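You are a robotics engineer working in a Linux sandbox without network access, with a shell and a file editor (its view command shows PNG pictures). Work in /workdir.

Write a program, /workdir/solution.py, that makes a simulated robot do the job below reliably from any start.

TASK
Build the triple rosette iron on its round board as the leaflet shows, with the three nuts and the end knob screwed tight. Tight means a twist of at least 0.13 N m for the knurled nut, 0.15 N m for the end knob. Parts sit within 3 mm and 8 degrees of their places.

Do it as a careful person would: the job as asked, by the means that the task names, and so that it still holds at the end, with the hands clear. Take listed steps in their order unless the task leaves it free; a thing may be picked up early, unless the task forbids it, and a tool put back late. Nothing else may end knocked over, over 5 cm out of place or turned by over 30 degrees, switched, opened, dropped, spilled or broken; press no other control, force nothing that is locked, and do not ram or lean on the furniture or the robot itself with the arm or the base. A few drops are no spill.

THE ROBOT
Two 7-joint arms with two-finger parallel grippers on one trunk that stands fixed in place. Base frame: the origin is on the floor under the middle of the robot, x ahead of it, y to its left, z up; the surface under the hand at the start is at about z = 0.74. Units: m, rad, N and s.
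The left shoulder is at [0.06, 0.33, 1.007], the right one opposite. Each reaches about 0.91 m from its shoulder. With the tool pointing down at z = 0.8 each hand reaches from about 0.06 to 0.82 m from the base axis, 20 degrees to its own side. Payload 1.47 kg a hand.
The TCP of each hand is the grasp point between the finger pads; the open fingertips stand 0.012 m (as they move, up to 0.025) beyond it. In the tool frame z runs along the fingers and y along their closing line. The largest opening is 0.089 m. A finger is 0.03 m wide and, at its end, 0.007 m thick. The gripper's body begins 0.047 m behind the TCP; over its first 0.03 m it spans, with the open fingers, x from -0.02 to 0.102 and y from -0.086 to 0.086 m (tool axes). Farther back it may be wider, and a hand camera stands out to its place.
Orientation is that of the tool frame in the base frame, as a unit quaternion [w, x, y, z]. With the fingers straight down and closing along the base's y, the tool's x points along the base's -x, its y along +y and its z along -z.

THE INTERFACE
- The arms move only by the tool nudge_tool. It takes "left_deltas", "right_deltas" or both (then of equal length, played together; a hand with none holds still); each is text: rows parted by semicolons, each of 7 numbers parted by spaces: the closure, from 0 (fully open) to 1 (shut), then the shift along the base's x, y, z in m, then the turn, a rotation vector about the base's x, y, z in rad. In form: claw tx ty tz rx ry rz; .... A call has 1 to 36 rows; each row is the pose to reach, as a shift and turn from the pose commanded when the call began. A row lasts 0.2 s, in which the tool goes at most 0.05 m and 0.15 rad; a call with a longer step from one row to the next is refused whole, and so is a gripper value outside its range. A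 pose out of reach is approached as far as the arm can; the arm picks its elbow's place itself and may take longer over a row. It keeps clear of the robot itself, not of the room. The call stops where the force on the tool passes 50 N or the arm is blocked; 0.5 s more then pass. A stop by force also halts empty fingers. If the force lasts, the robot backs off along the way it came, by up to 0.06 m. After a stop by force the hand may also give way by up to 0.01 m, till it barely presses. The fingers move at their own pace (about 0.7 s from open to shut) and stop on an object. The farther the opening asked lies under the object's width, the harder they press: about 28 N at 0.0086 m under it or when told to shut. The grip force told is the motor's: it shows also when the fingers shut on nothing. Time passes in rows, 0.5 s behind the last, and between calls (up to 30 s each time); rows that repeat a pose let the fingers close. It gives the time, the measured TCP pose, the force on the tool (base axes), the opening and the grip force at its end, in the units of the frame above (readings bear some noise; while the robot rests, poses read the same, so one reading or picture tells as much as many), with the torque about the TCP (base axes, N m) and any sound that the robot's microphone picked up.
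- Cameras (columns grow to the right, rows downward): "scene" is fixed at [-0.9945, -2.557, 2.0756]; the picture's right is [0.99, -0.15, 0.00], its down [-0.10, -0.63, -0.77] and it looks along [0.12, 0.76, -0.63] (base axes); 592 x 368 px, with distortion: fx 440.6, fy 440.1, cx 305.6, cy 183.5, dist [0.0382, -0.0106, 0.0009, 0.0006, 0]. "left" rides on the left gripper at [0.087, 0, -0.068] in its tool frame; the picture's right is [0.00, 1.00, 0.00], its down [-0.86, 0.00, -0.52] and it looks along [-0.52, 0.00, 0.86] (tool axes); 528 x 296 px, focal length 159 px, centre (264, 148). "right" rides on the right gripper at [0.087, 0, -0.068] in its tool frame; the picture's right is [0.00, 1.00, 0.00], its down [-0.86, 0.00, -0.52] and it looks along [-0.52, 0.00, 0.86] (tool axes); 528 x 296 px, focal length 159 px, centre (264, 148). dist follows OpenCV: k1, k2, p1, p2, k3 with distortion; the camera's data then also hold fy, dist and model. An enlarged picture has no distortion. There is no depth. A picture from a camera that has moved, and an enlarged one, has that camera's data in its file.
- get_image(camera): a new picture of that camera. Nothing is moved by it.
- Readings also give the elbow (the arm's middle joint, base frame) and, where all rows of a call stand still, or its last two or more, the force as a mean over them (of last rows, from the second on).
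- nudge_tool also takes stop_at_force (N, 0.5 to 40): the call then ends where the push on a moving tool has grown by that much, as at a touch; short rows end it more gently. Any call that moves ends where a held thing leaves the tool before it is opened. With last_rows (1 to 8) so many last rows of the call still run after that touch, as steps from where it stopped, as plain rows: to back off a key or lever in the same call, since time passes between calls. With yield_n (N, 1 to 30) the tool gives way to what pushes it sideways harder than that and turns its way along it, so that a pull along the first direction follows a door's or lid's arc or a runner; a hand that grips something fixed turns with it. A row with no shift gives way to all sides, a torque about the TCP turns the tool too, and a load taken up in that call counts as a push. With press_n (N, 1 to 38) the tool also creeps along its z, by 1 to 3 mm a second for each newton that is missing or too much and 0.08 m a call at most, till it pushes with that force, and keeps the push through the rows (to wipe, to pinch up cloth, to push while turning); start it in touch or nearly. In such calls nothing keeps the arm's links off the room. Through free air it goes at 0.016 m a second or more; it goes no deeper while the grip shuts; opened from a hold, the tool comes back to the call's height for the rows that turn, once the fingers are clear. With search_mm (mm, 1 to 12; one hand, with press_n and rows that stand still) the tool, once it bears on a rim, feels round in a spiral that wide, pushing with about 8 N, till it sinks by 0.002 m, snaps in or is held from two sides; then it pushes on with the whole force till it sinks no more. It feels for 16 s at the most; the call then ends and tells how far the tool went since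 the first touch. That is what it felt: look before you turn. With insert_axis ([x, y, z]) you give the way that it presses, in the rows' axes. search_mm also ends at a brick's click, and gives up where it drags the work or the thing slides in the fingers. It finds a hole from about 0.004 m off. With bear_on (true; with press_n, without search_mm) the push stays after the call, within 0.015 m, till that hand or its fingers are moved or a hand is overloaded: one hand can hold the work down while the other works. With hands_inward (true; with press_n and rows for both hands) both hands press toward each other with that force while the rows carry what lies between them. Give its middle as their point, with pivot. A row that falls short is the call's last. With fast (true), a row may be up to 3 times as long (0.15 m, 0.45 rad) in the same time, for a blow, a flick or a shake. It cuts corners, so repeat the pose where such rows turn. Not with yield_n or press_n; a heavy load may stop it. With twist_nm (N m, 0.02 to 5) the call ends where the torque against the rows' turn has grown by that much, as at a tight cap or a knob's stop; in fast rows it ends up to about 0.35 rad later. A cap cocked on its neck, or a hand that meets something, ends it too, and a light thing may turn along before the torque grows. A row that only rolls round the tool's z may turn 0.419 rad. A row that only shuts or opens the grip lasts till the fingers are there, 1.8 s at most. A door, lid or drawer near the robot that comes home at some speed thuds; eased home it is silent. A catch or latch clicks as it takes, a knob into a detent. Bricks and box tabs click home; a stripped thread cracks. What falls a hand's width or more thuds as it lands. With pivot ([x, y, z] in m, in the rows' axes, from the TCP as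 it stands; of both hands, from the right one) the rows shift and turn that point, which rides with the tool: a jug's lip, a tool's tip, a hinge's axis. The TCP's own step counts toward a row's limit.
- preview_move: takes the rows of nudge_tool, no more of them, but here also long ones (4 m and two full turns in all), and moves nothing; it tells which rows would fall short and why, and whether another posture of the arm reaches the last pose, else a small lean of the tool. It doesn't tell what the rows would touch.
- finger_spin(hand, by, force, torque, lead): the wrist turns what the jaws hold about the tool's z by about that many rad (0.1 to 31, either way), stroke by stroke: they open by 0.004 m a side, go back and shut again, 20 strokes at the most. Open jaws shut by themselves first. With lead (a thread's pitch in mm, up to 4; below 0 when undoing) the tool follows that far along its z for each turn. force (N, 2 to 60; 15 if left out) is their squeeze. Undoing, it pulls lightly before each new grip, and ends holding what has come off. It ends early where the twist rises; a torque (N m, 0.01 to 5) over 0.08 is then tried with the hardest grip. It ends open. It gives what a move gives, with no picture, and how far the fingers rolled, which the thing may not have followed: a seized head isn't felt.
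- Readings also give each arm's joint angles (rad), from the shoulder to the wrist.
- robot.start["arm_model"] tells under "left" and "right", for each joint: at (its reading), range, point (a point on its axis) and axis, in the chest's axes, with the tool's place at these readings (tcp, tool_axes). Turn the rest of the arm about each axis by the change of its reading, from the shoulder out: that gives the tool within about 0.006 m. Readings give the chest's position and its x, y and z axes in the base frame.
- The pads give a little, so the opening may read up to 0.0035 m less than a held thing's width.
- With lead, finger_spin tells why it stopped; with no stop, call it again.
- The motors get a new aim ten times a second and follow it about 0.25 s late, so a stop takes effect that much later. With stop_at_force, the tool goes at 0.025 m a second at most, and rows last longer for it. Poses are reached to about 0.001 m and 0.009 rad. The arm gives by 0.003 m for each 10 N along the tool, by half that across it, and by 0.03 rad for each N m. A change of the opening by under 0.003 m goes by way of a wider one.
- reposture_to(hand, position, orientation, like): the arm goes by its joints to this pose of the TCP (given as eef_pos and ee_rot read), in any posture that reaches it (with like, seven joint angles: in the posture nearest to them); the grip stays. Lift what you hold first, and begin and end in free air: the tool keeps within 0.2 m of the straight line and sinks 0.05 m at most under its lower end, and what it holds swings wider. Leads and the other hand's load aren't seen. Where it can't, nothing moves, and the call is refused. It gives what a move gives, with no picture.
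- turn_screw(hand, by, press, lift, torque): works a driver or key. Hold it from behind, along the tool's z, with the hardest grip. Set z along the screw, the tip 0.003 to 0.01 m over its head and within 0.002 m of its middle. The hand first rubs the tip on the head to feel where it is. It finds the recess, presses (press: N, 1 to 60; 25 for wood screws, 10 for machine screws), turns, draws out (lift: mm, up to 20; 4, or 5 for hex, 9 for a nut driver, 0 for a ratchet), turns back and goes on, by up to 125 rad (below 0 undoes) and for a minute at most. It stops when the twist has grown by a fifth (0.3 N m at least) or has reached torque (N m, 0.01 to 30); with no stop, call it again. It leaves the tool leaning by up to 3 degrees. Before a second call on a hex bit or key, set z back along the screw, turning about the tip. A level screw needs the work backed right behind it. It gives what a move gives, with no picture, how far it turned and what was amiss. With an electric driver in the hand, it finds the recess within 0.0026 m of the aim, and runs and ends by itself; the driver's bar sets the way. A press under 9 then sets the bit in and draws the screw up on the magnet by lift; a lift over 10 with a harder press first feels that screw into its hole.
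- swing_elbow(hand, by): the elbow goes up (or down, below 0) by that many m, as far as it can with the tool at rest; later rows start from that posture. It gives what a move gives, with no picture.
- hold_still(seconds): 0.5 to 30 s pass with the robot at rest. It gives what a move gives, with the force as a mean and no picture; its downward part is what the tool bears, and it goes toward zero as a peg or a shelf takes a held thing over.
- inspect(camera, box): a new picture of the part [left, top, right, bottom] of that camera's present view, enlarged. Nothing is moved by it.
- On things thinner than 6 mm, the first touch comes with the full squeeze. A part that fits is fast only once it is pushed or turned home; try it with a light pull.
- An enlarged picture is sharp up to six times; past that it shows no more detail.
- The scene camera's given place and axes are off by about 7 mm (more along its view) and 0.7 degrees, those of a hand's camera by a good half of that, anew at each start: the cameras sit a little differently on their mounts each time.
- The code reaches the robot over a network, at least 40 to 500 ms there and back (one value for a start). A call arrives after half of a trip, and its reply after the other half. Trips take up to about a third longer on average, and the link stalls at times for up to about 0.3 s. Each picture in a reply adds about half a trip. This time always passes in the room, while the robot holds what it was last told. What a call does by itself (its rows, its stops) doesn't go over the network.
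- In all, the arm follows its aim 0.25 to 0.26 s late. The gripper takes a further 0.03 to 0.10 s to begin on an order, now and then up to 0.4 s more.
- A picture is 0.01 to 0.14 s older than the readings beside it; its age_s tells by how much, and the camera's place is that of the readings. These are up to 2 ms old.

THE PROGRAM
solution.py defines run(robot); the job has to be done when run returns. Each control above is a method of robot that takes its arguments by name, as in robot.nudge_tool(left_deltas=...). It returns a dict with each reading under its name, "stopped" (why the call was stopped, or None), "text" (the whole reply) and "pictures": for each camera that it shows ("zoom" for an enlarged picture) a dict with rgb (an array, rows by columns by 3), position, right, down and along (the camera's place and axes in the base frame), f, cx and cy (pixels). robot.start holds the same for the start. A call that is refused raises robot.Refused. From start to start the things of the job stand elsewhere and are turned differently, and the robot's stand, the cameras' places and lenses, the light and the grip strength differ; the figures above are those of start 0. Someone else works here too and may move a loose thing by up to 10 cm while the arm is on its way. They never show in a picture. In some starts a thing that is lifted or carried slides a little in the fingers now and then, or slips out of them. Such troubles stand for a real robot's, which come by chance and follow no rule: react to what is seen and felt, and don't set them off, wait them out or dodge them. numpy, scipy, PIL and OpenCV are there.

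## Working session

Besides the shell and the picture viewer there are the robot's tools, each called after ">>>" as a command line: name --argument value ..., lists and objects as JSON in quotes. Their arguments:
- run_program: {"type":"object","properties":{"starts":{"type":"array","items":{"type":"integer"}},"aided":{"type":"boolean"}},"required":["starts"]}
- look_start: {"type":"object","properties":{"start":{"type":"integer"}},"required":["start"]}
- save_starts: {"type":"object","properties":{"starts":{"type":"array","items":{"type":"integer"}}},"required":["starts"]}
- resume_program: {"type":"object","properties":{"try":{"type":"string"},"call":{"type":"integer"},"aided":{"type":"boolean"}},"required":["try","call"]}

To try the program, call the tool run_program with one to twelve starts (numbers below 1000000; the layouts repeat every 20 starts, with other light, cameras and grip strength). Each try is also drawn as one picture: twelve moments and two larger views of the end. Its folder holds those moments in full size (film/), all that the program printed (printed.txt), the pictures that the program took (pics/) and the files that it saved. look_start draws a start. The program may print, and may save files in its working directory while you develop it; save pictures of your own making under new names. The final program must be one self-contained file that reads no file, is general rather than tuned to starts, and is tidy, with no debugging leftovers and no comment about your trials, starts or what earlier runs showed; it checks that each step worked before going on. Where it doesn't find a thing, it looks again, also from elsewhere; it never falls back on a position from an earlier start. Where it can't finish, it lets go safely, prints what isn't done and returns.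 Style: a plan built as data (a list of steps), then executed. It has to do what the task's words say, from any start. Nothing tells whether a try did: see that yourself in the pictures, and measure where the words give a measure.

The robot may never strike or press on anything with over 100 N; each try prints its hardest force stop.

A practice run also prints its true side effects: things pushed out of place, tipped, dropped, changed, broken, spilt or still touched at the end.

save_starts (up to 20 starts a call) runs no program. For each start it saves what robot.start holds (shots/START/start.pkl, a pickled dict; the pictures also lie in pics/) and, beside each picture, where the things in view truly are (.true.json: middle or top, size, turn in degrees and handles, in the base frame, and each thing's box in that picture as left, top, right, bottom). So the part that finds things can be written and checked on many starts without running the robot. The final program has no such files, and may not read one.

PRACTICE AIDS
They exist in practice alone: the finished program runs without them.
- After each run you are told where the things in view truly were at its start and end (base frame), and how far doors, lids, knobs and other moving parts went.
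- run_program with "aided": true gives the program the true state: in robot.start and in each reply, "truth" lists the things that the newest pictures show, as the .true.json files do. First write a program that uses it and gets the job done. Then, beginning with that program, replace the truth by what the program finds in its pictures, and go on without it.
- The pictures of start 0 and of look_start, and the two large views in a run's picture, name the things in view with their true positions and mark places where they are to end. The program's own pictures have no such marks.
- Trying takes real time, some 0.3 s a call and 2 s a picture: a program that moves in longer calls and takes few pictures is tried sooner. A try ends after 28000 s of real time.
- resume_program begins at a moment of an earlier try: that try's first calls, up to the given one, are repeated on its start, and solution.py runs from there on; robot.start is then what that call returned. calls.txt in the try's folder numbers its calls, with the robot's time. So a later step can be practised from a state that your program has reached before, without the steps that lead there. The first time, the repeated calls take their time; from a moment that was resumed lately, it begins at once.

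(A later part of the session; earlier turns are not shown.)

```bash
cd /workdir/dev; cat src/10_head.py src/20_parts.py
```

```text
"""Assemble the triple rosette iron on its round board.

The hand cameras find the parts and are calibrated on the board's outlines. Each
part is measured before it is gripped, in the fingers, and after it is set down.
Lengths are in m, angles in rad; a pose is a 4 x 4 matrix in the base frame.
"""
import contextlib
import functools
import itertools
from collections import namedtuple
from dataclasses import dataclass, replace

import cv2
import numpy as np
from scipy import ndimage
from scipy.spatial.distance import cdist
from scipy.spatial.transform import Rotation

MM = 0.001
TURN = 2 * np.pi


class Trouble(Exception):
    """A step did not work; it may be tried again."""


class GaveUp(Exception):
    """The job cannot be finished."""


class Moved(Trouble):
    """A part is no longer where it was seen, or has left the fingers."""

    def __init__(self, part):
        super().__init__(f"the {part.shape.name} is not where it was")
        self.part = part


# ------------------------------------------------------------------ poses

def make_pose(position=(0, 0, 0), rotvec=(0, 0, 0)):
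    pose = np.eye(4)
    pose[:3, :3] = Rotation.from_rotvec(rotvec).as_matrix()
    pose[:3, 3] = position
    return pose


def upright(x=0.0, y=0.0, z=0.0, yaw=0.0):
    return make_pose((x, y, z), (0, 0, yaw))


def tool_pose(position, yaw, lean=0.0):
    """The fingers point down, leaning toward the camera's side by `lean`."""
    return upright(*position, yaw) @ make_pose(rotvec=(0, np.pi + lean, 0))


def shifted(pose, x=0.0, y=0.0, z=0.0):
    return upright(x, y, z) @ pose


def turned(pose, angle, about=None):
    """The pose turned about the vertical through its own origin, or through that of another pose."""
    origin = (pose if about is None else about)[:3, 3]
    return upright(*origin, angle) @ upright(*-origin) @ pose


def inverse(pose):
    return np.linalg.inv(pose)


def apply(pose, points):
    return np.asarray(points) @ pose[:3, :3].T + pose[:3, 3]


def rotvec_between(start, end):
    return Rotation.from_matrix(end[:3, :3] @ start[:3, :3].T).as_rotvec()


def yaw_of(pose):
    return np.arctan2(-pose[0, 1], pose[1, 1])


def tilt_of(pose):
    return np.arccos(min(1.0, abs(pose[2, 2])))


def wrap(angle, period=TURN):
    return (angle + period / 2) % period - period / 2


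def apart(a, b):
    """The level distance between two poses."""
    return np.linalg.norm(a[:2, 3] - b[:2, 3])


def unit(vectors):
    return vectors / (np.linalg.norm(vectors, axis=-1, keepdims=True) + 1e-12)


def direction(angle):
    return np.stack([np.cos(angle), np.sin(angle)], -1)


# ------------------------------------------------------------------ the parts

BOARD_TOP = 0.021
BOARD_RADIUS = 0.1
SEAT_RADIUS = 0.0542
RIM_HEIGHT = 0.0168
HUB_HEIGHT = 0.024
STUD_HEIGHT = 0.038
ARM_THICKNESS = 0.003
COLLAR_HEIGHT = 0.042
STEM_HEIGHT = 0.144
PITCH = 0.001
NUT_WINDOW = (0.2, 0.86)  # the rod passes between palm and camera at these angles from the tool's x

# An edge is known by the channel (red, green, blue, whiteness) that falls from its inside to its outside.
RED_FALLS, RED_RISES, GREEN_RISES = (1, 0, 0, 0), (-1, 0, 0, 0), (0, -1, 0, 0)
WHITE_FALLS, ANY_CHANGE = (0, 0, 0, 1), (0, 0, 0, 0)
BRASS, WOOD = (0.55, 1.1), (0.25, 0.58)


def arc(radius, start=0.0, end=TURN, centre=(0, 0)):
    count = max(12, int(abs(end - start) * radius / (2 * MM)))
    return np.array(centre) + radius * direction(np.linspace(start, end, count + 1))


def segment(start, end):
    return np.linspace(start, end, int(np.linalg.norm(np.subtract(end, start)) / (2 * MM)) + 2)


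def all_round(curves, count, phase=0.0):
    return [curve @ upright(yaw=phase + k * TURN / count)[:2, :2].T for k in range(count) for curve in curves]


def petals(count, offset, radius):
    """The wall and the spokes of a mould made of round petals."""
    half = np.pi / count
    notch = (offset * np.cos(half) + np.sqrt(radius ** 2 - (offset * np.sin(half)) ** 2)) * direction(half)
    span = 0.88 * np.arctan2(notch[1], notch[0] - offset)
    return (all_round([arc(radius, -span, span, (offset, 0))], count, np.pi / 6),
            all_round([segment(0.008 * direction(half), 0.92 * notch)], count, np.pi / 6))


def heart():
    """The wall and the spokes of the heart; its point lies toward -x."""
    lobe = arc(0.01493, -0.9, 2.295, (0.0075, 0.0129))
    half = [lobe, segment(lobe[-1], (-0.0285, 0.0006))]
    spoke = segment(0.0078 * direction(2.295), 0.018 * direction(2.295))
    return half + [curve[::-1] * (1, -1) for curve in half], [spoke, spoke * (1, -1), segment((0.008, 0), (0.014, 0))]


def edges(curves, height, look, ridge=0.0):
    """Rows of point, tangent, look and ridge half-width; the inside lies to a curve's left."""
    curves = [curve if curve.shape[1] == 3 else np.column_stack([curve, np.full(len(curve), height)]) for curve in curves]
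    starts, ends = np.vstack([curve[:-1] for curve in curves]), np.vstack([curve[1:] for curve in curves])
    return np.column_stack([(starts + ends) / 2, unit(ends - starts), np.tile((*look, ridge), (len(starts), 1))])


def edges_at(rows, pose):
    return np.column_stack([apply(pose, rows[:, :3]), rows[:, 3:6] @ pose[:3, :3].T, rows[:, 6:]])


def rings(*circles):
    """Points on these circles (radius, height)."""
    return np.vstack([edges([arc(radius)], height, ANY_CHANGE)[:, :3] for radius, height in circles])


@dataclass(eq=False)
class Shape:
    """A kind of part, standing on z = 0 with its axis along z."""

    name: str
    rows: np.ndarray  # the edges on its upper side
    body: list  # the cylinders (radius, top) that it fills
    period: float = 0.0  # the turn after which it looks the same; 0 if it is round
    hull: np.ndarray = None  # the points whose hull is its silhouette, if it is known by that
    silhouette: tuple = ANY_CHANGE
    hues: tuple = ()  # the range of its hue, from 0 for red to 1 for yellow; none if it is black
    core: float = 0.0  # how far round its middle it hides the table at least
    roughness: float = 0.35 * MM  # how far its edges may stray from these
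    least_quality: float = 0.65  # the share of its edges that a sighting must show
    hold: float = 0.0  # the height of the fingertips that hold it
    width: float = 0.0  # its width between the fingers
    thread: float = 0.0  # how far above its seat its thread begins
    stroke: float = 0.0  # how far the wrist turns it at a time
    torque: float = 0.0  # the twist at which it is tight
    underside: np.ndarray = None  # the edges on its lower side
    rests: tuple = ()  # the tilts at which it may lie after a fall
    barrel: tuple = ()  # the heights between which the fingers can take it then
    slack: float = 0.0  # the tilt from which it rights itself
    tilt = 0.0

    def __post_init__(self):
        self.radius = max(radius for radius, _ in self.body)
        self.height = max(top for _, top in self.body)
        self.kind, self.rest = self, np.eye(4)

    def tilted(self, tilt):
        """This kind of part as it lies tilted toward x, with the middle of its barrel over the origin."""
        kind = self.kind
        rest = make_pose(rotvec=(0, tilt, 0)) @ upright(z=-np.mean(kind.barrel))
        rest = shifted(rest, z=-apply(rest, kind.hull)[:, 2].min())
        hull = apply(rest, kind.hull)
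        shape = replace(kind, rows=edges_at(kind.rows, rest), underside=edges_at(kind.underside, rest), hull=hull,
                        body=[(np.hypot(*hull[:, :2].T).max(), hull[:, 2].max())], period=TURN * (tilt < np.pi))
        shape.kind, shape.rest, shape.tilt = kind, rest, tilt
        return shape

    def edges(self, view, pose):
        """The edges to be expected in this view."""
        if self.hull is None:
            return self.rows
        corners = self.hull[cv2.convexHull(view.project(apply(pose, self.hull)).astype(np.float32),
                                           clockwise=True, returnPoints=False).ravel()]
        sides = [segment(start, end) for start, end in zip(corners, np.roll(corners, -1, 0))]
        facing = unit(apply(inverse(pose @ self.rest), view.camera[:3, 3]))[2]
        face = [self.rows] if facing > 0.3 else [self.underside] if facing < -0.3 and self.rests else []
        return np.vstack(face + [edges(sides, 0, self.silhouette)])

    def box(self, pose, margin=0.0):
        """Points that bound the part's edges, for framing a picture."""
        top = (self.rows if self.hull is None else np.vstack([self.rows[:, :3], self.hull]))[:, 2].max()
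        return apply(pose, rings((self.radius + margin, 0), (self.radius + margin, top)))


def mould(name, wall, spokes, period):
    return Shape(name, edges(wall + spokes, RIM_HEIGHT, WHITE_FALLS, 0.0008),
                 [(0.03, RIM_HEIGHT), (0.0064, HUB_HEIGHT), (0.003, STUD_HEIGHT)], period,
                 core=0.0015, hold=0.026, width=0.006)


OUTLINES = [heart(), petals(6, 0.018, 0.01), petals(4, 0.01555, 0.0124)]
HEART = mould("heart mould", *OUTLINES[0], TURN)
FLOWER = mould("flower mould", *OUTLINES[1], TURN / 6)
CLOVER = mould("clover mould", *OUTLINES[2], TURN / 4)
MOULDS = [HEART, FLOWER, CLOVER]
SEATS = [upright(yaw=k * TURN / 3) @ upright(SEAT_RADIUS, 0, BOARD_TOP) for k in range(3)]
MARKS = [edges_at(edges(wall, 0, RED_RISES), seat) for (wall, _), seat in zip(OUTLINES, SEATS)]
BOARD = Shape("board", np.vstack(MARKS), [(BOARD_RADIUS, 0.029)], TURN, core=0.085, least_quality=0.45)

ARM_SIDES = [segment((0.014, -0.008), (0.058, -0.008)), segment((0.062, -0.004), (0.062, 0.004)),
             segment((0.058, 0.008), (0.014, 0.008))]
STEM = Shape("stem", edges(all_round(ARM_SIDES, 3), ARM_THICKNESS, WHITE_FALLS),
             [(0.063, 0.01), (0.008, STEM_HEIGHT)], TURN / 3, core=0.006, least_quality=0.7, hold=0.11, width=0.008)
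NUT = Shape("nut", edges([arc(0.01115), arc(0.0042)], 0.0147, ANY_CHANGE), [(0.0115, 0.015)],
            hull=rings((0.0066, 0), (0.01125, 0.0052), (0.01125, 0.0145)), hues=BRASS, roughness=0.5 * MM,
            hold=0.006, width=0.0225, thread=0.0068, stroke=NUT_WINDOW[1] - NUT_WINDOW[0], torque=0.13,
            underside=edges([arc(0.0066)] * 3 + [arc(0.004)], 0, ANY_CHANGE),
            rests=(0.85, np.pi / 2, np.pi), barrel=(0.0052, 0.0145), slack=0.27)
GUARD = Shape("heat guard", edges([arc(0.0098), arc(0.0058)], 0.014, ANY_CHANGE), [(0.024, 0.003), (0.01, 0.014)],
              hull=rings((0.0238, 0.0005), (0.0238, 0.0022)), hues=BRASS, hold=0.005, width=0.02)
GRIP = Shape("wooden grip", edges([arc(0.0115), arc(0.0058)], 0.08, ANY_CHANGE), [(0.014, 0.08)],
             hull=rings((0.0115, 0), (0.0126, 0.0015), (0.014, 0.04), (0.0126, 0.0785), (0.0115, 0.08)),
             hues=WOOD, least_quality=0.6, hold=0.042, width=0.0275,
             underside=edges([arc(0.0115), arc(0.0058)], 0, ANY_CHANGE),
             rests=(np.pi / 2,), barrel=(0.039, 0.041), slack=0.04)
KNOB = Shape("end knob", edges([arc(0.0095)], 0.021, ANY_CHANGE)[:1], [(0.014, 0.021)],
             hull=rings((0.0137, 0), (0.0137, 0.0158), (0.0095, 0.0208)), silhouette=GREEN_RISES, roughness=0.7 * MM,
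             least_quality=0.72, hold=0.004, width=0.0275, thread=0.007, stroke=1.6, torque=0.15,
             underside=edges([arc(0.005)] * 2, 0, ANY_CHANGE),
             rests=(np.pi / 2, np.pi), barrel=(0, 0.0158), slack=0.27)
```

```bash
cd /workdir/dev; cat src/50_hand.py src/55_strokes.py
```

```text
# ------------------------------------------------------------------ the hands

WRIST_POINTS = filled([[(-0.05, 0.05)] * 3], [0.05] * 3)
UP = np.array([0, 0, 1.0])
LEAST_BEND = 0.3  # a straighter wrist makes the arm swing round
# The wrist's place, how much farther the arm could stretch, and the wrist's last two joints.
Posture = namedtuple("Posture", "wrist spare bend roll")


def thinned(path, step):
    """The path after its first pose, without the poses that a row of this length can pass over."""
    kept = path[:1]
    for pose, following in zip(path[1:], path[2:]):
        ahead, aside = following[:3, 3] - kept[-1][:3, 3], pose[:3, 3] - kept[-1][:3, 3]
        straight = np.linalg.norm(np.cross(unit(ahead), aside)) < 2 * MM
        if not straight or np.linalg.norm(ahead) > step or np.linalg.norm(rotvec_between(kept[-1], following)) > 0.14:
            kept.append(pose)
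    return kept[1:] + path[-1:]


class Hand:
    """One arm with its gripper and camera."""

    def __init__(self, robot, side):
        self.robot, self.side = robot, side
        self.mount = NOMINAL_MOUNT.copy()
        self.closure = 0.0
        self.held, self.inside = None, np.eye(4)
        self.read(robot.start)
        model = robot.start["arm_model"][side]
        joints = np.array(model["point"])
        self.shoulder = joints[1] + robot.start["chest position"]
        self.outward = np.sign(self.shoulder[1])
        self.upper_arm, self.forearm = np.linalg.norm(joints[[3, 4]] - joints[[1, 3]], axis=1)
        self.droop = np.arccos(abs(unit(joints[4] - joints[3]) @ model["axis"][4]))
        self.swing_sign = np.sign(model["axis"][0][2])
        wrist = np.array(model["tcp"]) - joints[5]
        self.hand_length = wrist @ model["tool_axes"][2]
        self.wrist_offset = np.sqrt(wrist @ wrist - self.hand_length ** 2)
        self.roll_sign = -np.sign(np.dot(model["axis"][6], model["tool_axes"][2]))
        self.roll_limit = model["range"][6][1]

    def read(self, reply):
        w, x, y, z = reply[self.side + "_ee_rot"]
        self.pose = make_pose(reply[self.side + "_eef_pos"], Rotation.from_quat([x, y, z, w]).as_rotvec())
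        self.opening = reply[self.side + "_width"]
        self.joints = reply[self.side + "_joint angles"]
        self.force = np.array(reply.get(self.side + "_mean force", reply[self.side + "_ft_force"]))
        self.reply = reply
        return reply

    # -- what the arm can reach

    def azimuth(self, pose):
        x, y = pose[:2, 3] - self.shoulder[:2]
        return np.arctan2(y, x)

    def posture(self, pose):
        """How the arm stands at a pose, with its elbow up."""
        axis = pose[:3, 2]
        wrist = back = pose[:3, 3] - self.hand_length * axis
        for _ in range(3):
            away = wrist - self.shoulder
            distance, level = np.linalg.norm(away), unit(away * (1, 1, 0))
            cosine = (self.forearm ** 2 + distance ** 2 - self.upper_arm ** 2) / (2 * self.forearm * distance)
            dip = np.arccos(min(1, cosine)) + self.droop - np.arcsin(away[2] / distance)
            forearm = np.cos(dip) * level - np.sin(dip) * UP
            side = -np.sign(axis @ (np.sin(dip) * level + np.cos(dip) * UP))
            offset = side * unit(forearm - (forearm @ axis) * axis)
            wrist = back - self.wrist_offset * offset
        return Posture(wrist, self.upper_arm + self.forearm - np.linalg.norm(wrist - self.shoulder),
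                       side * np.arccos(forearm @ axis), self.roll_sign * np.arctan2(offset @ pose[:3, 1], offset @ pose[:3, 0]))

    def roll_at(self, pose, near=0.06):
        """The wrist's last joint at a pose. The elbow's share in it is known only near the hand."""
        share = self.joints[6] - self.posture(self.pose).roll if apart(pose, self.pose) < near else 0
        return wrap(self.posture(pose).roll + share)

    def reaches(self, pose, spare_roll=0.6, least_bend=LEAST_BEND):
        posture = self.posture(pose)
        return (0.012 < posture.spare < 0.45 and posture.bend > least_bend
                and abs(self.roll_at(pose)) < self.roll_limit - spare_roll)

    def wound_up(self):
        """Whether the arm has strayed into a posture from which it does not get everywhere."""
        flipped = self.joints[5] < -0.1 and self.posture(self.pose).bend > 0
        return (flipped or abs(self.joints[4]) > 2.4 or max(abs(self.joints[0]), abs(self.joints[2])) > 2.9
                or self.reply[self.side + "_elbow"][2] < self.shoulder[2] - 0.02)

    def unbent(self, pose):
        """The pose, leaning no more than keeps the wrist bent."""
        while pose[2, 0] > 0.05 and self.posture(pose).bend < LEAST_BEND:
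            pose = pose @ make_pose(rotvec=(0, -0.05, 0))
        return pose

    def eased(self, pose):
        """The pose, turned away from the end of the wrist's roll."""
        roll = self.roll_at(pose)
        return turned(pose, self.roll_sign * (np.clip(roll, -2.4, 2.4) - roll))

    def drawn_in(self, pose):
        """The pose, moved toward the shoulder as far as the arm needs."""
        for _ in range(40):
            if self.posture(pose).spare > 0.008:
                break
            pose = shifted(pose, *-0.006 * direction(self.azimuth(pose)))
        return pose

    def yaw_change(self, goal):
        """The turn to the goal's yaw, the way round that the wrist allows."""
        about = self.roll_sign * (self.roll_at(goal, np.inf) - self.joints[6]) + self.azimuth(goal) - self.azimuth(self.pose)
        return about + wrap(yaw_of(goal) - yaw_of(self.pose) - about)

    def points(self, pose, opening):
        """Points that fill the hand and the wrist at this pose."""
        return np.vstack([apply(pose, gripper_points(round(opening, 3))), self.posture(pose).wrist + WRIST_POINTS])

    def points_with_load(self, pose):
        points = [self.points(pose, self.opening)]
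        if self.held:
            base = [(*share * point, 0) for point in arc(self.held.shape.radius)[::4] for share in (0.4, 0.7, 1)]
            points.append(apply(pose @ self.inside, base))
        return np.vstack(points)

    # -- moving

    def command(self, control, **arguments):
        """Call one of the robot's controls; a part that leaves the fingers is noticed."""
        try:
            self.read(control(**arguments))
        except self.robot.Refused as refusal:
            raise Trouble(f"the {self.side} hand's move was refused: {refusal}") from refusal
        if self.held and not self.grips(self.held.shape):
            part, self.held = self.held, None
            part.pose, part.seat = self.pose @ self.inside, None
            note("LOST", part.shape.name, part.pose[:3, 3], self.opening, self.reply["stopped"])
            raise Moved(part)
        return self.reply

    def send(self, rows, **options):
        """Play rows of (shift, turn) or (shift, turn, closure)."""
        text = "; ".join(" ".join(f"{value:.5f}" for value in (*(row[2:] or [self.closure]), *row[0], *row[1]))
                         for row in rows)
        return self.command(self.robot.nudge_tool, **{self.side + "_deltas": text}, **options)

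    def raise_elbow(self):
        with contextlib.suppress(Trouble):
            self.command(self.robot.swing_elbow, hand=self.side, by=0.3)

    def reposture(self, height):
        """Go by the joints to the arm's usual posture, ahead of the shoulder at this height."""
        azimuth = float(np.clip(self.azimuth(self.pose), -0.6, 0.6))
        goal = tool_pose((*self.shoulder[:2] + 0.42 * direction(azimuth), height), azimuth + np.pi)
        x, y, z, w = Rotation.from_matrix(goal[:3, :3]).as_quat().tolist()
        self.command(self.robot.reposture_to, hand=self.side, position=goal[:3, 3].tolist(), orientation=[w, x, y, z],
                     like=[float(self.swing_sign * azimuth), 0, 0, 1.8, 0, 1.3, 0])

    def grips(self, shape):
        return abs(self.opening - shape.width) < 0.004

    @staticmethod
    def line(start, goal, turn=None, step=0.04):
        """Poses along a straight line, each a row's step from the last."""
        if turn is None:
            turn = wrap(yaw_of(goal) - yaw_of(start))
        shift, rest = goal[:3, 3] - start[:3, 3], rotvec_between(turned(start, turn), goal)
        rest = upright(yaw=-turn)[:3, :3] @ rest
        count = int(max(np.linalg.norm(shift) / step, np.hypot(turn, np.linalg.norm(rest)) / 0.135)) + 1
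        poses = []
        for share in np.arange(1, count + 1) / count:
            pose = upright(yaw=turn * share) @ make_pose(rotvec=rest * share) @ start
            pose[:3, 3] = start[:3, 3] + shift * share
            poses.append(pose)
        return poses

    def follow(self, path, rest=3, **options):
        """Go through the poses and rest at the last; tells whether a force stopped the hand."""
        path, aim = list(path) + [path[-1]] * rest, self.pose
        while path:
            count = 1
            while count < min(36, len(path)) and np.linalg.norm(rotvec_between(aim, path[count])) < 2.9:
                count += 1
            reply = self.send([(pose[:3, 3] - aim[:3, 3], rotvec_between(aim, pose)) for pose in path[:count]],
                              **options)
            if reply["stopped"]:
                note("stopped", reply["stopped"][:150])
                return True
            aim, path = path[count - 1], path[count:]
            if "out of reach" in reply["text"] and np.abs(self.pose - aim).max() > 0.01:
                raise Trouble(f"the {self.side} hand falls short")
        return False

    def go(self, path, **options):
        if self.follow(path, **options):
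            raise Trouble(f"the {self.side} hand was stopped on its way: {self.reply['stopped']}")

    def move(self, goal):
        self.go(self.line(self.pose, goal))

    def settle(self, goal):
        """Go to the goal and take out what the arm misses it by."""
        for _ in range(5):
            self.move(goal)
            if apart(self.pose, goal) < 0.4 * MM and np.linalg.norm(rotvec_between(self.pose, goal)) < 0.008:
                break

    def lower(self, depth, force):
        """Go straight down until a touch; tells whether there was one."""
        return self.follow(self.line(self.pose, shifted(self.pose, z=-depth), step=0.004), rest=2, stop_at_force=force)

    def set_opening(self, opening, rest=2):
        self.closure = float(np.clip(1 - opening / FULL_OPENING, 0, 1))
        self.send([(np.zeros(3), np.zeros(3))] * (1 + rest))

    # -- looking

    def look(self, points):
        """An enlarged picture that holds these points."""
        whole = self.robot.start["pictures"][self.side]
        local = apply(inverse(self.pose @ self.mount), points)
        pixels = np.array([whole["cx"], whole["cy"]]) + whole["f"] * local[:, :2] / np.maximum(local[:, 2:], 0.02)
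        low, high = pixels.min(0).clip(0, PICTURE_SIZE), pixels.max(0).clip(0, PICTURE_SIZE)
        size = PICTURE_SIZE * np.clip(((high - low) / PICTURE_SIZE).max(), 1 / 6, 1)
        corner = np.clip((low + high - size) / 2, 0, PICTURE_SIZE - size)
        box = [int(round(value)) for value in (*corner, *(corner + size))]
        return View(self.robot.inspect(camera=self.side, box=box)["pictures"]["zoom"], self)


# ------------------------------------------------------------------ screwing

def sweep(start, end, pace, depth, closure):
    """Stations (angle, depth, closure) of one sweep of the wrist; the last one is at rest."""
    angles = np.linspace(start, end, int(np.ceil(abs(end - start) / pace)) + 1)
    return [(angle, depth, closure) for angle in (*angles[1:], end)]


class Strokes:
    """Turns a nut or knob as fingers do: shut, turn, open, turn back. A tightening stroke begins at `home`."""

    def __init__(self, hand, home, shape):
        self.hand, self.home = hand, home
        self.span, self.opening = shape.stroke, shape.width + 0.009
        self.apart = 1 - self.opening / FULL_OPENING

    def play(self, angle, stations, **options):
        """From this angle on, go through the stations and end with open fingers; tells whether the twist stopped it."""
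        hand = self.hand
        hand.move(turned(self.home, -angle))
        rows = [((0, 0, -depth), (0, 0, -angle), closure) for angle, depth, closure in stations]
        stopped = hand.send(rows, **options)["stopped"]
        note("play", len(stations), options, hand.pose[:3, 3], wrap(yaw_of(self.home) - yaw_of(hand.pose)), hand.reply[hand.side + "_torque"][2], hand.opening, hand.reply[hand.side + "_grip_force"], (stopped or "")[:18], _truth_of(hand))
        if stopped:
            hand.set_opening(self.opening, rest=1)
        return bool(stopped)

    def catch_thread(self):
        """Give the part, still held as it was set on, its first stroke, and let go."""
        hand, axis = self.hand, self.hand.pose @ self.hand.inside
        angles = np.linspace(0, self.span, int(self.span / 0.12) + 2)
        hand.go([shifted(turned(hand.pose, -angle, axis), z=-0.002) for angle in angles])
        hand.held = None
        hand.set_opening(self.opening)

    def run_down(self, angle):
        """Quick strokes, through this angle at most."""
        forth = [(0, 0, 1), *sweep(0, self.span, 0.41, 0, 1), (self.span, 0, self.apart)]
        back = sweep(self.span, 0, 0.41, 0, self.apart)
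        left = int(angle / self.span)
        while left > 0:
            count = min(left, (36 + len(back)) // len(forth + back))
            left -= count
            if self.play(0, (forth + back) * (count - 1) + forth, twist_nm=0.13):
                break

    def turn_lightly(self, angle):
        """Turn by this angle, either way, without bearing down."""
        self.play(max(0, -angle), [(0, 0, 1), *sweep(0, angle, 0.1, 0, 1), (angle, 0, self.apart)])

    def turn_bearing(self, twist, depth, pace):
        """One stroke that bears down, aiming `depth` too low; tells whether it met the twist."""
        return self.play(0, [(0, 0, 1), (0, depth, 1), (0, depth, 1), *sweep(0, self.span, pace, depth, 1),
                             (self.span, 0, 1), (self.span, 0, 1), (self.span, 0, self.apart)], twist_nm=twist)
```

```bash
cd /workdir/dev; cat src/60_bench.py
```

```text
# ------------------------------------------------------------------ getting about and finding things

SURVEYS = [{"left": (0.05, 0.22, 0.39), "right": (-0.12, -0.29, -0.46, -0.62)},
           {"left": (-0.03, 0.14, 0.31), "right": (-0.04, -0.21, -0.38, -0.54)}]
# Yaw from the arm's direction, lean, distance, and how far the camera aims beside the board's middle.
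CALIBRATION_VIEWS = [(1.8, 0.0, 0.2, 0.0), (1.9, 0.5, 0.19, 0.05), (3.1, 0.0, 0.17, -0.03),
                     (3.2, 0.5, 0.3, 0.0), (4.4, 0.4, 0.2, -0.06), (4.5, 0.0, 0.25, 0.06)]
# How a held part may have moved: it slides down, or else it was pushed along the fingers.
IN_FINGERS = [(1 * MM, 0.5 * MM, 8 * MM, 0.01, 0.03, 0.03), (9 * MM, 0.5 * MM, 9 * MM, 0.01, 0.18, 0.06)]
MARGIN = 0.022


def seen_from(point, yaw, lean, distance):
    """The tool's pose whose camera looks at the point from that distance."""
    pose = tool_pose((0, 0, 0), yaw, lean)
    return shifted(pose, *point - apply(pose @ NOMINAL_MOUNT, (0, 0, distance)))


class Bench:
    """The two hands and what they know of the table. One hand works while the other is parked."""

    def __init__(self, robot):
        self.hands = [Hand(robot, side) for side in ("left", "right")]
        self.scene = Scene(table=0.74)
        self.board, self.overview = self.scene.board, []

    def lift_needed(self, hand, pose):
        return self.scene.lift_needed(hand.points_with_load(pose), MARGIN, [hand.held])

    def cleared(self, hand, pose):
        """The pose, raised clear of all things and drawn within reach."""
        for _ in range(2):
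            pose = hand.drawn_in(shifted(pose, z=self.lift_needed(hand, pose)))
        return pose

    def route(self, hand, goal):
        """A path to the goal that rises as far as the things in between ask for."""
        line = [hand.unbent(pose) for pose in [hand.pose] + hand.line(hand.pose, goal, hand.yaw_change(goal), 0.03)]
        heights = ndimage.maximum_filter1d([self.cleared(hand, pose)[2, 3] for pose in line], 3)
        heights = np.minimum(np.maximum.accumulate(heights), np.maximum.accumulate(heights[::-1])[::-1])
        corners = [hand.pose] + [shifted(pose, z=height - pose[2, 3]) for pose, height in zip(line, heights)] + [goal]
        path = [hand.drawn_in(pose) for start, end in zip(corners, corners[1:]) for pose in hand.line(start, end, step=0.025)]
        return thinned([hand.pose] + path, 0.025 if hand.held else 0.042)

    def unwind(self, hand):
        """Bring an arm that has wound itself up back to its usual posture, high over all things."""
        if hand.wound_up():
            note("UNWIND", hand.side, hand.joints)
            hand.raise_elbow()
            with contextlib.suppress(Trouble):
                self.rise(hand, 0.34)
            if hand.pose[2, 3] > self.scene.table + 0.28:
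                hand.reposture(self.scene.table + 0.36)
            note("unwound", hand.pose[:3, 3], hand.joints)

    def park(self, hand):
        parked = tool_pose((0.28, 0.48 * hand.outward, 1.1), hand.outward * np.pi / 2)
        if apart(hand.pose, parked) > 0.05:
            self.unwind(hand)
            hand.go(self.route(hand, parked))

    def travel(self, hand, goal):
        """Go to the goal over all things; if it lies down among them, feel the way there."""
        for other in self.hands:
            if other is not hand:
                self.park(other)
        self.unwind(hand)
        depth = self.lift_needed(hand, goal)
        above = shifted(goal, z=depth) if depth > 0.01 else goal
        hand.go(self.route(hand, hand.drawn_in(above)))
        if above is not goal:
            hand.go([hand.drawn_in(pose) for pose in hand.line(above, goal, step=0.02)], stop_at_force=8)

    def rise(self, hand, height):
        """Go straight up to this height over the table."""
        goal = shifted(hand.pose, z=max(0, self.scene.table + height - hand.pose[2, 3]))
        hand.go([hand.drawn_in(pose) for pose in hand.line(hand.pose, goal, step=0.025)])

    def scan(self, strips):
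        """Views of the table, strip by strip."""
        for hand in self.hands:
            for y in strips[hand.side]:
                self.travel(hand, tool_pose((0.52, y + 0.05 * hand.outward, 1.07), hand.outward * np.pi / 2, 0.35))
                yield from [hand.look([(x, y + side, self.scene.table) for x in half for side in (-0.15, 0.15)])
                            for half in ((0.16, 0.68), (0.46, 0.98))]

    def survey(self):
        """Look over the table, and again from other places while parts are missing."""
        self.overview = []
        for hand in self.hands:
            self.rise(hand, 0.3)
        for strips in SURVEYS:
            self.overview += self.scan(strips)
            self.scene.find_missing(self.overview)
            self.scene.map_clutter(self.overview)
            if not self.scene.missing():
                return
        raise Trouble("not found: " + ", ".join(part.shape.name for part in self.scene.missing()))

    def view_of(self, points, turn, lean, distance):
        """A view of these points, taken by the nearer arm from a side that is turned from its direction."""
        centre = points.mean(0)
        hand = min(self.hands, key=lambda hand: np.linalg.norm(hand.shoulder - centre))
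        yaw = hand.azimuth(upright(*centre)) + turn
        self.travel(hand, self.cleared(hand, hand.unbent(seen_from(centre, yaw, lean, distance))))
        if not hand.held and hand.closure:
            hand.set_opening(FULL_OPENING, rest=3)
        return hand.look(points)

    def find_again(self, part):
        """Look for a part around its last place, then all over the table, and see from close by how it stands or lies."""
        kind = part.shape.kind
        for hand in self.hands:
            self.rise(hand, 0.22)
        around = kind.box(upright(*part.last_place[:2], self.scene.table), 0.13)
        nearby = (self.view_of(around, turn, 0.35, 0.34) for turn in (3.1, 2.0, 4.2))
        for view in itertools.chain(nearby, *map(self.scan, SURVEYS)):
            for shape, place in self.scene.strays([view], kind)[:1]:
                part.shape, part.pose = shape, place
                try:
                    views = [self.view_of(shape.box(place, 0.018), turn, 0.15, 0.16 + kind.radius) for turn in (2.1, 3.1, 4.1)]
                finally:
                    part.pose = None
                for shape, pose in self.scene.strays(views, kind):
                    if apart(pose, place) < 0.03:
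                        part.shape, part.pose = shape, pose
                        note("found again", views[0].index, shape.name, shape.tilt, pose[:3, 3], yaw_of(pose))
                        return
        raise GaveUp(f"the {kind.name} is nowhere to be found")

    def calibrate(self):
        """Find the cameras' mounts, the board and the table's height together, from views of the board's outlines."""
        board, matches = self.board, []
        for hand in self.hands[::-1]:
            for turn, lean, distance, beside in CALIBRATION_VIEWS:
                yaw = hand.azimuth(board.pose) + turn
                aim = board.pose[:3, 3] + (*beside * direction(yaw + 1), BOARD_TOP)
                self.travel(hand, self.cleared(hand, seen_from(aim, yaw, lean, distance)))
                view = hand.look(BOARD.box(board.pose, -0.01))
                pose, quality = track(view, BOARD, board.pose, (0.012, 0.012, 0.012, 0.01, 0.01, 0.06))
                note("calibration view", view.index, quality)
                if quality > 0.6:
                    points, pixels, normals, weights = match_edges(view, edges_at(BOARD.rows, pose), 1.5)
                    matches.append((view, apply(inverse(pose), points), pixels, normals, weights))
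        if any(sum(match[0].hand is hand for match in matches) < 4 for hand in self.hands):
            raise Moved(board)
        start = board.pose

        def misfit(values):
            for hand, change in zip(self.hands, values[4:].reshape(2, 6)):
                hand.mount = NOMINAL_MOUNT @ make_pose(change[:3], change[3:])
            board.pose = start @ upright(*values[:4])
            return np.concatenate([((view.project(apply(board.pose, points)) - pixels) * normals).sum(1)
                                   for view, points, pixels, normals, _ in matches])

        values, weights = np.zeros(16), np.concatenate([match[4] for match in matches])
        spread = np.array([0.02, 0.02, 0.003, 0.1] + [0.005, 0.005, 0.01, 0.01, 0.01, 0.01] * 2)
        for tolerance in (30, 3, 1):
            values = solve(misfit, values, spread, 0.05 * weights, tolerance)
        error = np.sqrt(np.average(np.minimum(misfit(values) ** 2, 9), weights=weights))
        note("calibration", len(matches), error, 1000 * values, board.pose[:3, 3], yaw_of(board.pose))
        if error > 1:
            misfit(np.zeros(16))
            raise Moved(board)
        self.scene.table = board.pose[2, 3]
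        for part in self.scene.parts[1:]:
            guess = shifted(part.pose, z=self.scene.table - part.pose[2, 3])
            part.pose, _ = track(part.seen_in, part.shape, guess, (0.012, 0.012, 0, 0, 0, 0.05))
        self.scene.map_clutter(self.overview)

    def measure(self, hand, part, spread):
        """Measure a loose part where it should stand."""
        view = hand.look(part.shape.box(part.pose, 0.004 + spread))
        pose, quality = track(view, part.shape, part.pose, (spread, spread, 0, 0, 0, spread / part.shape.radius / 2))
        note("measure", view.index, part.shape.name, quality, pose[:3, 3], yaw_of(pose), 1000 * apart(pose, part.pose))
        if quality < 0.75 * part.shape.least_quality:
            raise Moved(part)
        part.pose = pose

    def measure_board(self, hand):
        """Measure the board by its free outlines and by the moulds and the stem on it."""
        rows = [edges_at(part.shape.rows, part.seat) for part in self.scene.fitted() if part.shape.period]
        shape = replace(BOARD, rows=np.vstack(rows + MARKS[len(rows):]))
        view = hand.look(shape.box(self.board.pose, -0.005))
        for spread in (3 * MM, 12 * MM):
            pose, quality = track(view, shape, self.board.pose, (spread, spread, 0, 0, 0, 13 * spread))
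            note("board", view.index, quality, pose[:3, 3], yaw_of(pose), 1000 * (pose - self.board.pose)[:2, 3])
            if quality > 0.3:
                return self.scene.set_board(pose)
        raise Trouble("the board is not to be made out") if self.scene.fitted() else Moved(self.board)

    def measure_held(self, hand):
        """Measure the part in the fingers, in case it has slid."""
        shape, guess = hand.held.shape, hand.pose @ hand.inside
        view = hand.look(shape.box(guess, 0.008))
        pads = upright(*apply(hand.pose, (0, 0, 0.015)), yaw_of(hand.pose))
        fits = [track(view, shape, guess, spread, pads, firmness=3) for spread in IN_FINGERS]
        pose, quality = fits[fits[1][1] > fits[0][1] + 0.1]
        note("held", view.index, fits[0][1], fits[1][1], 1000 * (inverse(hand.pose) @ pose - hand.inside)[:3, 3], rotvec_between(hand.inside, inverse(hand.pose) @ pose))
        if quality > 0.35:
            hand.inside = inverse(hand.pose) @ pose

    def measure_fitted(self, hand, part, above=0.0):
        """How a part lies off its seat, or off a place that far above it, in the seat's frame; None if it is not there."""
        seat = shifted(self.board.pose @ part.seat, z=above)
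        view = hand.look(part.shape.box(seat, 0.006))
        pose, quality = track(view, part.shape, seat, (2 * MM, 2 * MM, 4 * MM, 0, 0, 0.006 / part.shape.radius))
        offset = inverse(seat) @ pose
        note("fitted", view.index, part.shape.name, quality, 1000 * offset[:3, 3], np.degrees(yaw_of(offset)))
        return offset if quality > 0.28 else None
```

```bash
cd /workdir/dev; cat src/70_job.py
```

```text
# ------------------------------------------------------------------ the job

# `seat` is a part's pose on the board, `entry` the height at which it meets the pegs, studs or rod.
Place = namedtuple("Place", "shape seat entry")
# `grip` is the tool's pose in the part's frame.
Grasp = namedtuple("Grasp", "hand grip")
YAWS = np.arange(24) * TURN / 24
LEANS = (0.0, 0.3, 0.55, -0.3, -0.5, 0.85)
LEAN_RANGE = (-0.55, 1.1)  # beyond it the gripper's body meets the table
HOVER = 0.04
PAD = 0.015  # half a finger's width
ATTEMPTS = 7


def standing_grip(shape, yaw, lean):
    """The grip of a standing part; leaning, the fingertips take a low one near their lower corner."""
    aside = 0.01 * lean * (shape.hold < 0.01)
    height = max(shape.hold + 0.006 * abs(np.tan(lean)), 0.0035 + (PAD - abs(aside)) * abs(np.sin(lean)))
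    return tool_pose((0, 0, height), yaw, lean) @ upright(aside, 0, -fingertip(shape.width))


def righting_grips(shape, righter):
    """Grips of a fallen part that let the hand's lean turn it to the righter shape, with how deep they take it."""
    turn = shape.tilt - righter.tilt
    before, after = (apply(way.rest, (0, 0, np.mean(shape.barrel)))[2] for way in (shape, righter))
    for yaw, change in ((0, -turn), (np.pi, turn)):
        for lean in np.linspace(LEAN_RANGE[0] - min(change, 0), LEAN_RANGE[1] - max(change, 0), 4):
            aside = np.linspace(-0.008, 0.008, 17)
            depths = [(height - PAD * abs(np.sin(angle)) + aside * np.sin(angle)) / np.cos(angle)
                      for height, angle in ((before - 0.002, lean), (after + 0.002, lean + change))]
            depth = np.minimum(*depths).clip(max=0.01) - 0.01 * np.abs(aside)
            grip = tool_pose((0, 0, before), yaw, lean) @ upright(aside[depth.argmax()], 0, depth.max() - fingertip(shape.width))
            yield grip, depth.max() + np.ptp(shape.barrel) / 2 * abs(grip[:3, 2] @ shape.rest[:3, 2])


def over(part, grip, gap):
    """The tool's pose over a grip, with the fingertips that far above the part."""
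    tips = apply(grip, (0, 0, fingertip(part.shape.width)))[2]
    return shifted(part.pose @ grip, z=part.shape.height - tips + gap)


class Job(Bench):
    """Carries out the steps, and tries again after a mishap."""

    def __init__(self, robot):
        super().__init__(robot)
        self.mishaps = []

    # -- choosing how to take and to place a part

    def room(self, hand, pose, opening, without):
        return self.scene.clearance(hand.points(pose, opening), without)

    def strain(self, hand, pose):
        """How awkward a pose is: a turned or straight wrist, a stretched arm, or an attitude that has led to a mishap."""
        repeats = sum(other is hand and np.linalg.norm(rotvec_between(old, pose)) < 0.4 for other, old in self.mishaps)
        posture = hand.posture(pose)
        return abs(hand.roll_at(pose)) + 20 * max(0, 0.05 - posture.spare) + 4 * max(0, 0.5 - posture.bend) + 3 * repeats

    def placing(self, hand, part, inside, place):
        """The best way for a hand to put a part, held like this, in its place: (cost, seat), or None."""
        shape, board = part.shape, self.board.pose
        if shape.thread and tilt_of(inside) > 0.25:
            return None
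        turns = np.arange(0, TURN - 0.01, shape.period) if shape.period else YAWS
        passed, span, spare_roll = [part, self.board], shape.stroke, 0.6
        if shape is NUT:
            toward_rod = yaw_of(place.seat) - yaw_of(place.seat @ inverse(inside))
            turns = toward_rod + np.array([NUT_WINDOW[1], -NUT_WINDOW[0]])
            passed, spare_roll = passed + self.scene.fitted(), 0.04
        best = None
        for turn in turns:
            seat = turned(place.seat, turn)
            tool = board @ seat @ inverse(inside)
            poses = [turned(tool, -angle) for angle in np.unique(np.linspace(0, span, 4))]
            above = shifted(tool, z=place.entry - seat[2, 3] + 0.025)
            if all(hand.reaches(pose, spare_roll) for pose in poses + [above]):
                cost = self.strain(hand, turned(above, -span / 2))
                if best is None or cost < best[0]:
                    room = min(self.room(hand, pose, shape.width + 0.012, passed) for pose in poses)
                    cost += 150 * max(0, 0.02 - room)
                    if room > 0.001 and (best is None or cost < best[0]):
                        best = cost, seat
        return best

    def grasping(self, part, grips, place=None):
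        """The best of these (grip, cost), if a place is given one that serves to put the part there: (cost, grasp), or None."""
        options = []
        for hand, (grip, cost) in itertools.product(self.hands, grips):
            pose = part.pose @ grip
            if hand.reaches(pose) and hand.reaches(over(part, grip, HOVER)):
                crossing = max(0, -hand.outward * pose[1, 3])
                options.append((cost + self.strain(hand, pose) + 3 * crossing, hand, grip))
        best = np.inf, None
        for cost, hand, grip in sorted(options, key=lambda option: option[0]):
            if cost >= best[0]:
                break
            room = self.room(hand, part.pose @ grip, part.shape.width + 0.02, [part])
            cost += 200 * max(0, 0.02 - room)
            if room > 0.003 and cost < best[0]:
                placing = self.placing(hand, part, inverse(grip), place) if place else (0, None)
                if placing and cost + placing[0] < best[0]:
                    best = cost + placing[0], Grasp(hand, grip)
        return best if best[1] else None

    def taking(self, part, place=None):
        """The best grasp of a standing part: (cost, grasp), or None."""
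        return self.grasping(part, [(standing_grip(part.shape, yaw, lean), 6 * abs(lean) + 3 * (not 0 <= lean < 0.6))
                                    for yaw in YAWS for lean in LEANS], place)

    def spot_for(self, hand, place):
        """A pose on the table for the held part; if a place is given, one from which a hand can take it there."""
        part = hand.held
        for spot in self.scene.free_spots(part)[2 * len(self.mishaps):][:80]:
            for turn, least_bend in ((2.3, LEAST_BEND), (3.9, LEAST_BEND), (np.pi, -1.25)):
                pose = upright(*spot, self.scene.table)
                pose = turned(pose, hand.azimuth(pose) + turn - yaw_of(inverse(hand.inside)))
                tool = pose @ inverse(hand.inside)
                if (all(hand.reaches(shifted(tool, z=z), least_bend=least_bend) for z in (0, 0.06))
                        and self.room(hand, tool, part.shape.width + 0.012, [part]) > MARGIN):
                    part.pose = pose
                    if not place or self.taking(part, place):
                        return pose
                    break
        raise Trouble(f"there is no free spot for the {part.shape.name}")

    # -- handling

    def pick(self, part, grasp):
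        (hand, grip), shape = grasp, part.shape
        note("grasp", shape.name, hand.side, yaw_of(part.pose @ grip), round(np.arcsin(grip[2, 0]), 2))
        self.travel(hand, over(part, grip, HOVER))
        hand.set_opening(shape.width + 0.02)
        self.measure(hand, part, 0.012)
        hand.move(over(part, grip, 0.012))
        self.measure(hand, part, 0.003)
        hand.settle(over(part, grip, 0.012))
        goal = part.pose @ grip
        if hand.lower(hand.pose[2, 3] - goal[2, 3], 5):
            raise Trouble(f"the fingers met something beside the {shape.name}")
        hand.set_opening(max(0, shape.width - 0.009), rest=4)
        note("grip", hand.opening, hand.reply[hand.side + "_grip_force"], 1000 * (hand.pose - goal)[:3, 3])
        try:
            if not hand.grips(shape):
                raise Moved(part)
            self.measure(hand, part, 0.003)
        except Trouble:
            hand.set_opening(shape.width + 0.02)
            raise
        hand.held, hand.inside = part, inverse(hand.pose) @ part.pose

    def release(self, hand):
        part, hand.held = hand.held, None
        hand.set_opening(part.shape.width + 0.012, rest=3)

    def set_aside(self, hand, place=None):
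        """Stand the held part on a free spot of the table."""
        part, pose = hand.held, self.spot_for(hand, place)
        note("set aside", part.shape.name, pose[:3, 3])
        hover = shifted(pose @ inverse(hand.inside), z=0.025)
        self.travel(hand, self.cleared(hand, hand.unbent(shifted(hover, z=0.02))))
        hand.raise_elbow()
        self.travel(hand, hover)
        hand.lower(0.03, 4)
        if (hand.pose @ hand.inside - pose)[2, 3] > 0.009:
            raise Trouble(f"the {part.shape.name} does not reach the table")
        self.release(hand)
        part.pose = pose
        self.travel(hand, self.cleared(hand, hand.unbent(hand.pose)))

    def righting(self, part):
        """How to take a fallen part, and its shape once it is tipped up; failing that it can only be laid elsewhere."""
        shape = part.shape
        for tilt in (max(0, shape.tilt - np.pi / 2) + shape.slack, shape.tilt):
            righter, ways = shape.tilted(tilt), []
            grips = [(grip, 500 * max(0, 0.006 - depth) + 2 * abs(grip[2, 0]))
                     for grip, depth in righting_grips(shape, righter) if depth > 0.003]
            for part.pose in [turned(part.pose, yaw) for yaw in ([0] if shape.period else YAWS)]:
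                if way := self.grasping(part, grips):
                    ways.append((*way, part.pose))
            if ways:
                _, grasp, part.pose = min(ways, key=lambda way: way[0])
                return grasp, righter
        raise Trouble(f"no hand can take the fallen {shape.name}")

    def tip_up(self, part):
        """Turn a fallen part up to a quarter turn toward upright: take it leaning one way, set it down leaning the other."""
        if not any(hand.held for hand in self.hands):
            grasp, righter = self.righting(part)
            self.pick(part, grasp)
            part.shape, grasp.hand.inside = righter, inverse(righter.rest @ inverse(part.shape.rest) @ grasp.grip)
        self.set_aside(next(hand for hand in self.hands if hand.held))
        part.lose()

    def restore(self):
        """Find what has moved, and stand up what has fallen over."""
        if self.board.lost:
            self.survey()
        for part in self.scene.parts[1:]:
            for _ in range(6):
                if part.lost:
                    self.find_again(part)
                if not part.shape.tilt:
                    break
                self.tip_up(part)
            else:
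                raise GaveUp(f"the {part.shape.name} does not stay upright")

    def fetch(self, place):
        """Get the part for a place into a hand that can put it there, if need be by way of the table."""
        for _ in range(3):
            if not any(hand.held for hand in self.hands):
                loose = [part for part in self.scene.parts if part.shape is place.shape and part.seat is None]
                for aim in (place, None):
                    ways = [(*way, part) for part in loose if (way := self.taking(part, aim))]
                    if ways:
                        break
                else:
                    raise Trouble(f"no hand can take the {place.shape.name}")
                _, grasp, part = min(ways, key=lambda way: way[0])
                self.pick(part, grasp)
            hand = next(hand for hand in self.hands if hand.held)
            if self.placing(hand, hand.held, hand.inside, place):
                return hand
            self.set_aside(hand, place)
        raise Trouble(f"no hand can put the {place.shape.name} in its place")

    def come_over(self, hand, part, inside, place):
        """Bring the hand over a place, and choose the part's seat there, where the wrist's true roll is known."""
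        for there in (False, True):
            placing = self.placing(hand, part, inside, place)
            if not placing:
                raise Trouble(f"the {hand.side} hand cannot work at the {part.shape.name}'s place")
            if there:
                return placing[1]
            tool = shifted(self.board.pose @ placing[1] @ inverse(inside), z=place.entry - place.seat[2, 3] + 0.024)
            self.travel(hand, self.cleared(hand, hand.eased(turned(tool, -part.shape.stroke / 2))))

    def confirm(self, hand, part):
        """Look at a part that was let go, if need be from other sides, and make sure that it sits on its seat."""
        for turn in (None, 3.1, 2.1, 4.1):
            if turn is None:
                hand.move(shifted(hand.pose, z=0.02))
            else:
                side = seen_from(part.pose[:3, 3], hand.azimuth(part.pose) + turn, 0.3, 0.2)
                self.travel(hand, self.cleared(hand, side))
                self.measure_board(hand)
            offset = self.measure_fitted(hand, part)
            if offset is not None and np.abs(offset[:3, 3]).max() < 0.0035 and abs(yaw_of(offset)) < 0.135:
                return True
        return False

    # -- the steps

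    def fit(self, place):
        """Bring a part over its place and lower it until it rests; a threaded part stays in the fingers."""
        hand = self.fetch(place)
        part, depth = hand.held, place.entry - place.seat[2, 3]
        seat = self.come_over(hand, part, hand.inside, place)

        def tool_at(gap):
            return shifted(self.board.pose @ seat @ inverse(hand.inside), z=depth + gap)

        def shortfall():
            return (hand.pose @ hand.inside - self.board.pose @ seat)[2, 3] - part.shape.thread

        self.travel(hand, turned(tool_at(0.024), -part.shape.stroke / 2))
        self.measure_board(hand)
        self.measure_held(hand)
        hand.settle(tool_at(0.003))
        hand.lower(depth + 0.008, 6)
        note("insert", 1000 * (hand.pose @ hand.inside - self.board.pose @ seat)[:3, 3], hand.force)
        if shortfall() > 0.0015:
            self.measure_held(hand)
        if (short := shortfall()) > 0.0028:
            hand.move(tool_at(0.01))
            raise Trouble(f"the {part.shape.name} stops {short / MM:.0f} mm too high")
        part.seat, part.pose = seat, self.board.pose @ seat
        if not part.shape.thread:
            self.release(hand)
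            if not self.confirm(hand, part):
                part.seat = None
                raise Trouble(f"the {part.shape.name} does not sit on its seat")

    def strokes_for(self, part, place):
        """The strokes that turn a part on its thread; a hand that is not there yet is brought there."""
        shape = part.shape

        def home(seat, inside):
            return shifted(self.board.pose @ seat @ standing_grip(shape, yaw_of(inverse(inside)), 0), z=MM)

        for hand in self.hands:
            if hand.held:
                return Strokes(hand, home(part.seat, hand.inside), shape)
        inside = inverse(standing_grip(shape, 0, 0))
        ways = [(*way, hand) for hand in self.hands if (way := self.placing(hand, part, inside, place))]
        if not ways:
            raise Trouble(f"no hand can turn the {shape.name}")
        hand = min(ways, key=lambda way: way[0])[2]
        seat = self.come_over(hand, part, inside, place)
        self.travel(hand, shifted(turned(home(seat, inside), -shape.stroke / 2), z=0.04))
        hand.set_opening(shape.width + 0.009)
        self.measure_board(hand)
        hand.settle(shifted(home(seat, inside), z=0.025))
        if hand.lower(0.025, 6):
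            raise Trouble(f"the fingers met something beside the {shape.name}")
        return Strokes(hand, home(seat, inside), shape)

    def skew(self, hand, mould):
        """How far a mould is turned from its outline."""
        offset = self.measure_fitted(hand, mould) if mould else None
        return 0.0 if offset is None else yaw_of(offset) - 0.02

    def screw(self, place):
        """Run a nut or the knob down and tighten it. A nut drags its mould round, so that is set straight first."""
        shape, fitted = place.shape, self.scene.fitted()
        there = [part for part in fitted if apart(part.seat, place.seat) < MM]
        if not any(part.shape is shape for part in there):
            self.fit(place)
            return self.screw(place)
        part = next(part for part in there if part.shape is shape)
        mould = next((part for part in there if part.shape in MOULDS), None)
        strokes = self.strokes_for(part, place)
        hand, snug = strokes.hand, False
        if hand.held:
            strokes.catch_thread()
            if self.measure_fitted(hand, part, shape.thread) is None:
                part.seat = None
                raise Moved(part)
            strokes.run_down(TURN * (shape.thread / PITCH - 1.2) - strokes.span)
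        for _ in range(60):
            skew = self.skew(hand, mould)
            if snug and abs(skew) < 0.08:
                break
            if snug:
                strokes.turn_lightly(-strokes.span)
                snug = False
            elif abs(skew) > 0.05:
                strokes.turn_lightly(skew - 0.02)
            else:
                snug = strokes.turn_bearing(0.11, 0.007, 0.11)
        else:
            raise Trouble(f"the {shape.name}'s thread does not come to an end")
        if not any(strokes.turn_bearing(shape.torque + extra, 0.004, strokes.span / 16)
                   for extra in (0.08, 0.08, 0.06, 0.045, 0.03)):
            raise Trouble(f"the {shape.name} does not get tight")
        hand.move(turned(strokes.home, -strokes.span / 2))
        if not (self.confirm(hand, part) and (not mould or self.confirm(hand, mould))):
            raise Trouble(f"the {shape.name} does not sit as it should")

    def carry_out(self, step):
        """Do a step. After a mishap, look for what has moved and go about it in another way."""
        self.mishaps = []
        for _ in range(ATTEMPTS):
            try:
                self.restore()
                return step.action(self, *step.arguments)
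            except Moved as moved:
                print(f"{step.name}: {moved}")
                moved.part.lose()
            except Trouble as trouble:
                print(f"{step.name}: {trouble}")
                self.mishaps += [(hand, hand.pose) for hand in self.hands]
        raise GaveUp("it went wrong too often")

    def leave(self):
        """Stand down what is still held, and take both hands clear of the work."""
        for hand in self.hands:
            with contextlib.suppress(Trouble):
                if hand.held and hand.held.seat is None:
                    self.set_aside(hand)
            with contextlib.suppress(Trouble):
                if hand.held:
                    hand.lower(hand.pose[2, 3] - self.scene.table, 4)
                    self.release(hand)
                self.park(hand)


# ------------------------------------------------------------------ the plan

Step = namedtuple("Step", "name action arguments", defaults=[()])
STUD_TOP = BOARD_TOP + STUD_HEIGHT
STEM_BASE = BOARD_TOP + HUB_HEIGHT
ROD_TOP = STEM_BASE + STEM_HEIGHT
GUARD_BASE = STEM_BASE + COLLAR_HEIGHT
GRIP_BASE = GUARD_BASE + GUARD.height


def make_plan():
    """The leaflet's steps, in its order."""
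    plan = [Step("find the parts", Job.survey), Step("calibrate the hand cameras on the board", Job.calibrate)]
    for shape, seat in zip(MOULDS, SEATS):
        plan.append(Step(f"set the {shape.name} in its outline", Job.fit, [Place(shape, seat, BOARD.height)]))
    plan.append(Step("set the stem over the three studs", Job.fit, [Place(STEM, upright(z=STEM_BASE), STUD_TOP)]))
    for shape, seat in zip(MOULDS, SEATS):
        place = Place(NUT, shifted(seat, z=HUB_HEIGHT + ARM_THICKNESS), STUD_TOP)
        plan.append(Step(f"screw a nut tight on the {shape.name}'s stud", Job.screw, [place]))
    return plan + [
        Step("slide the heat guard down the rod", Job.fit, [Place(GUARD, upright(z=GUARD_BASE), ROD_TOP)]),
        Step("slide the wooden grip down the rod", Job.fit, [Place(GRIP, upright(z=GRIP_BASE), ROD_TOP)]),
        Step("screw the end knob tight on the rod", Job.screw, [Place(KNOB, upright(z=GRIP_BASE + GRIP.height), ROD_TOP)]),
    ]


def run(robot):
    job, plan = Job(robot), make_plan()
    try:
        while plan:
            job.carry_out(plan[0])
            print("done:", plan.pop(0).name)
    except GaveUp as reason:
        print(f"stopping, as {reason}; not done: " + "; ".join(step.name for step in plan))
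    finally:
        job.leave()
```

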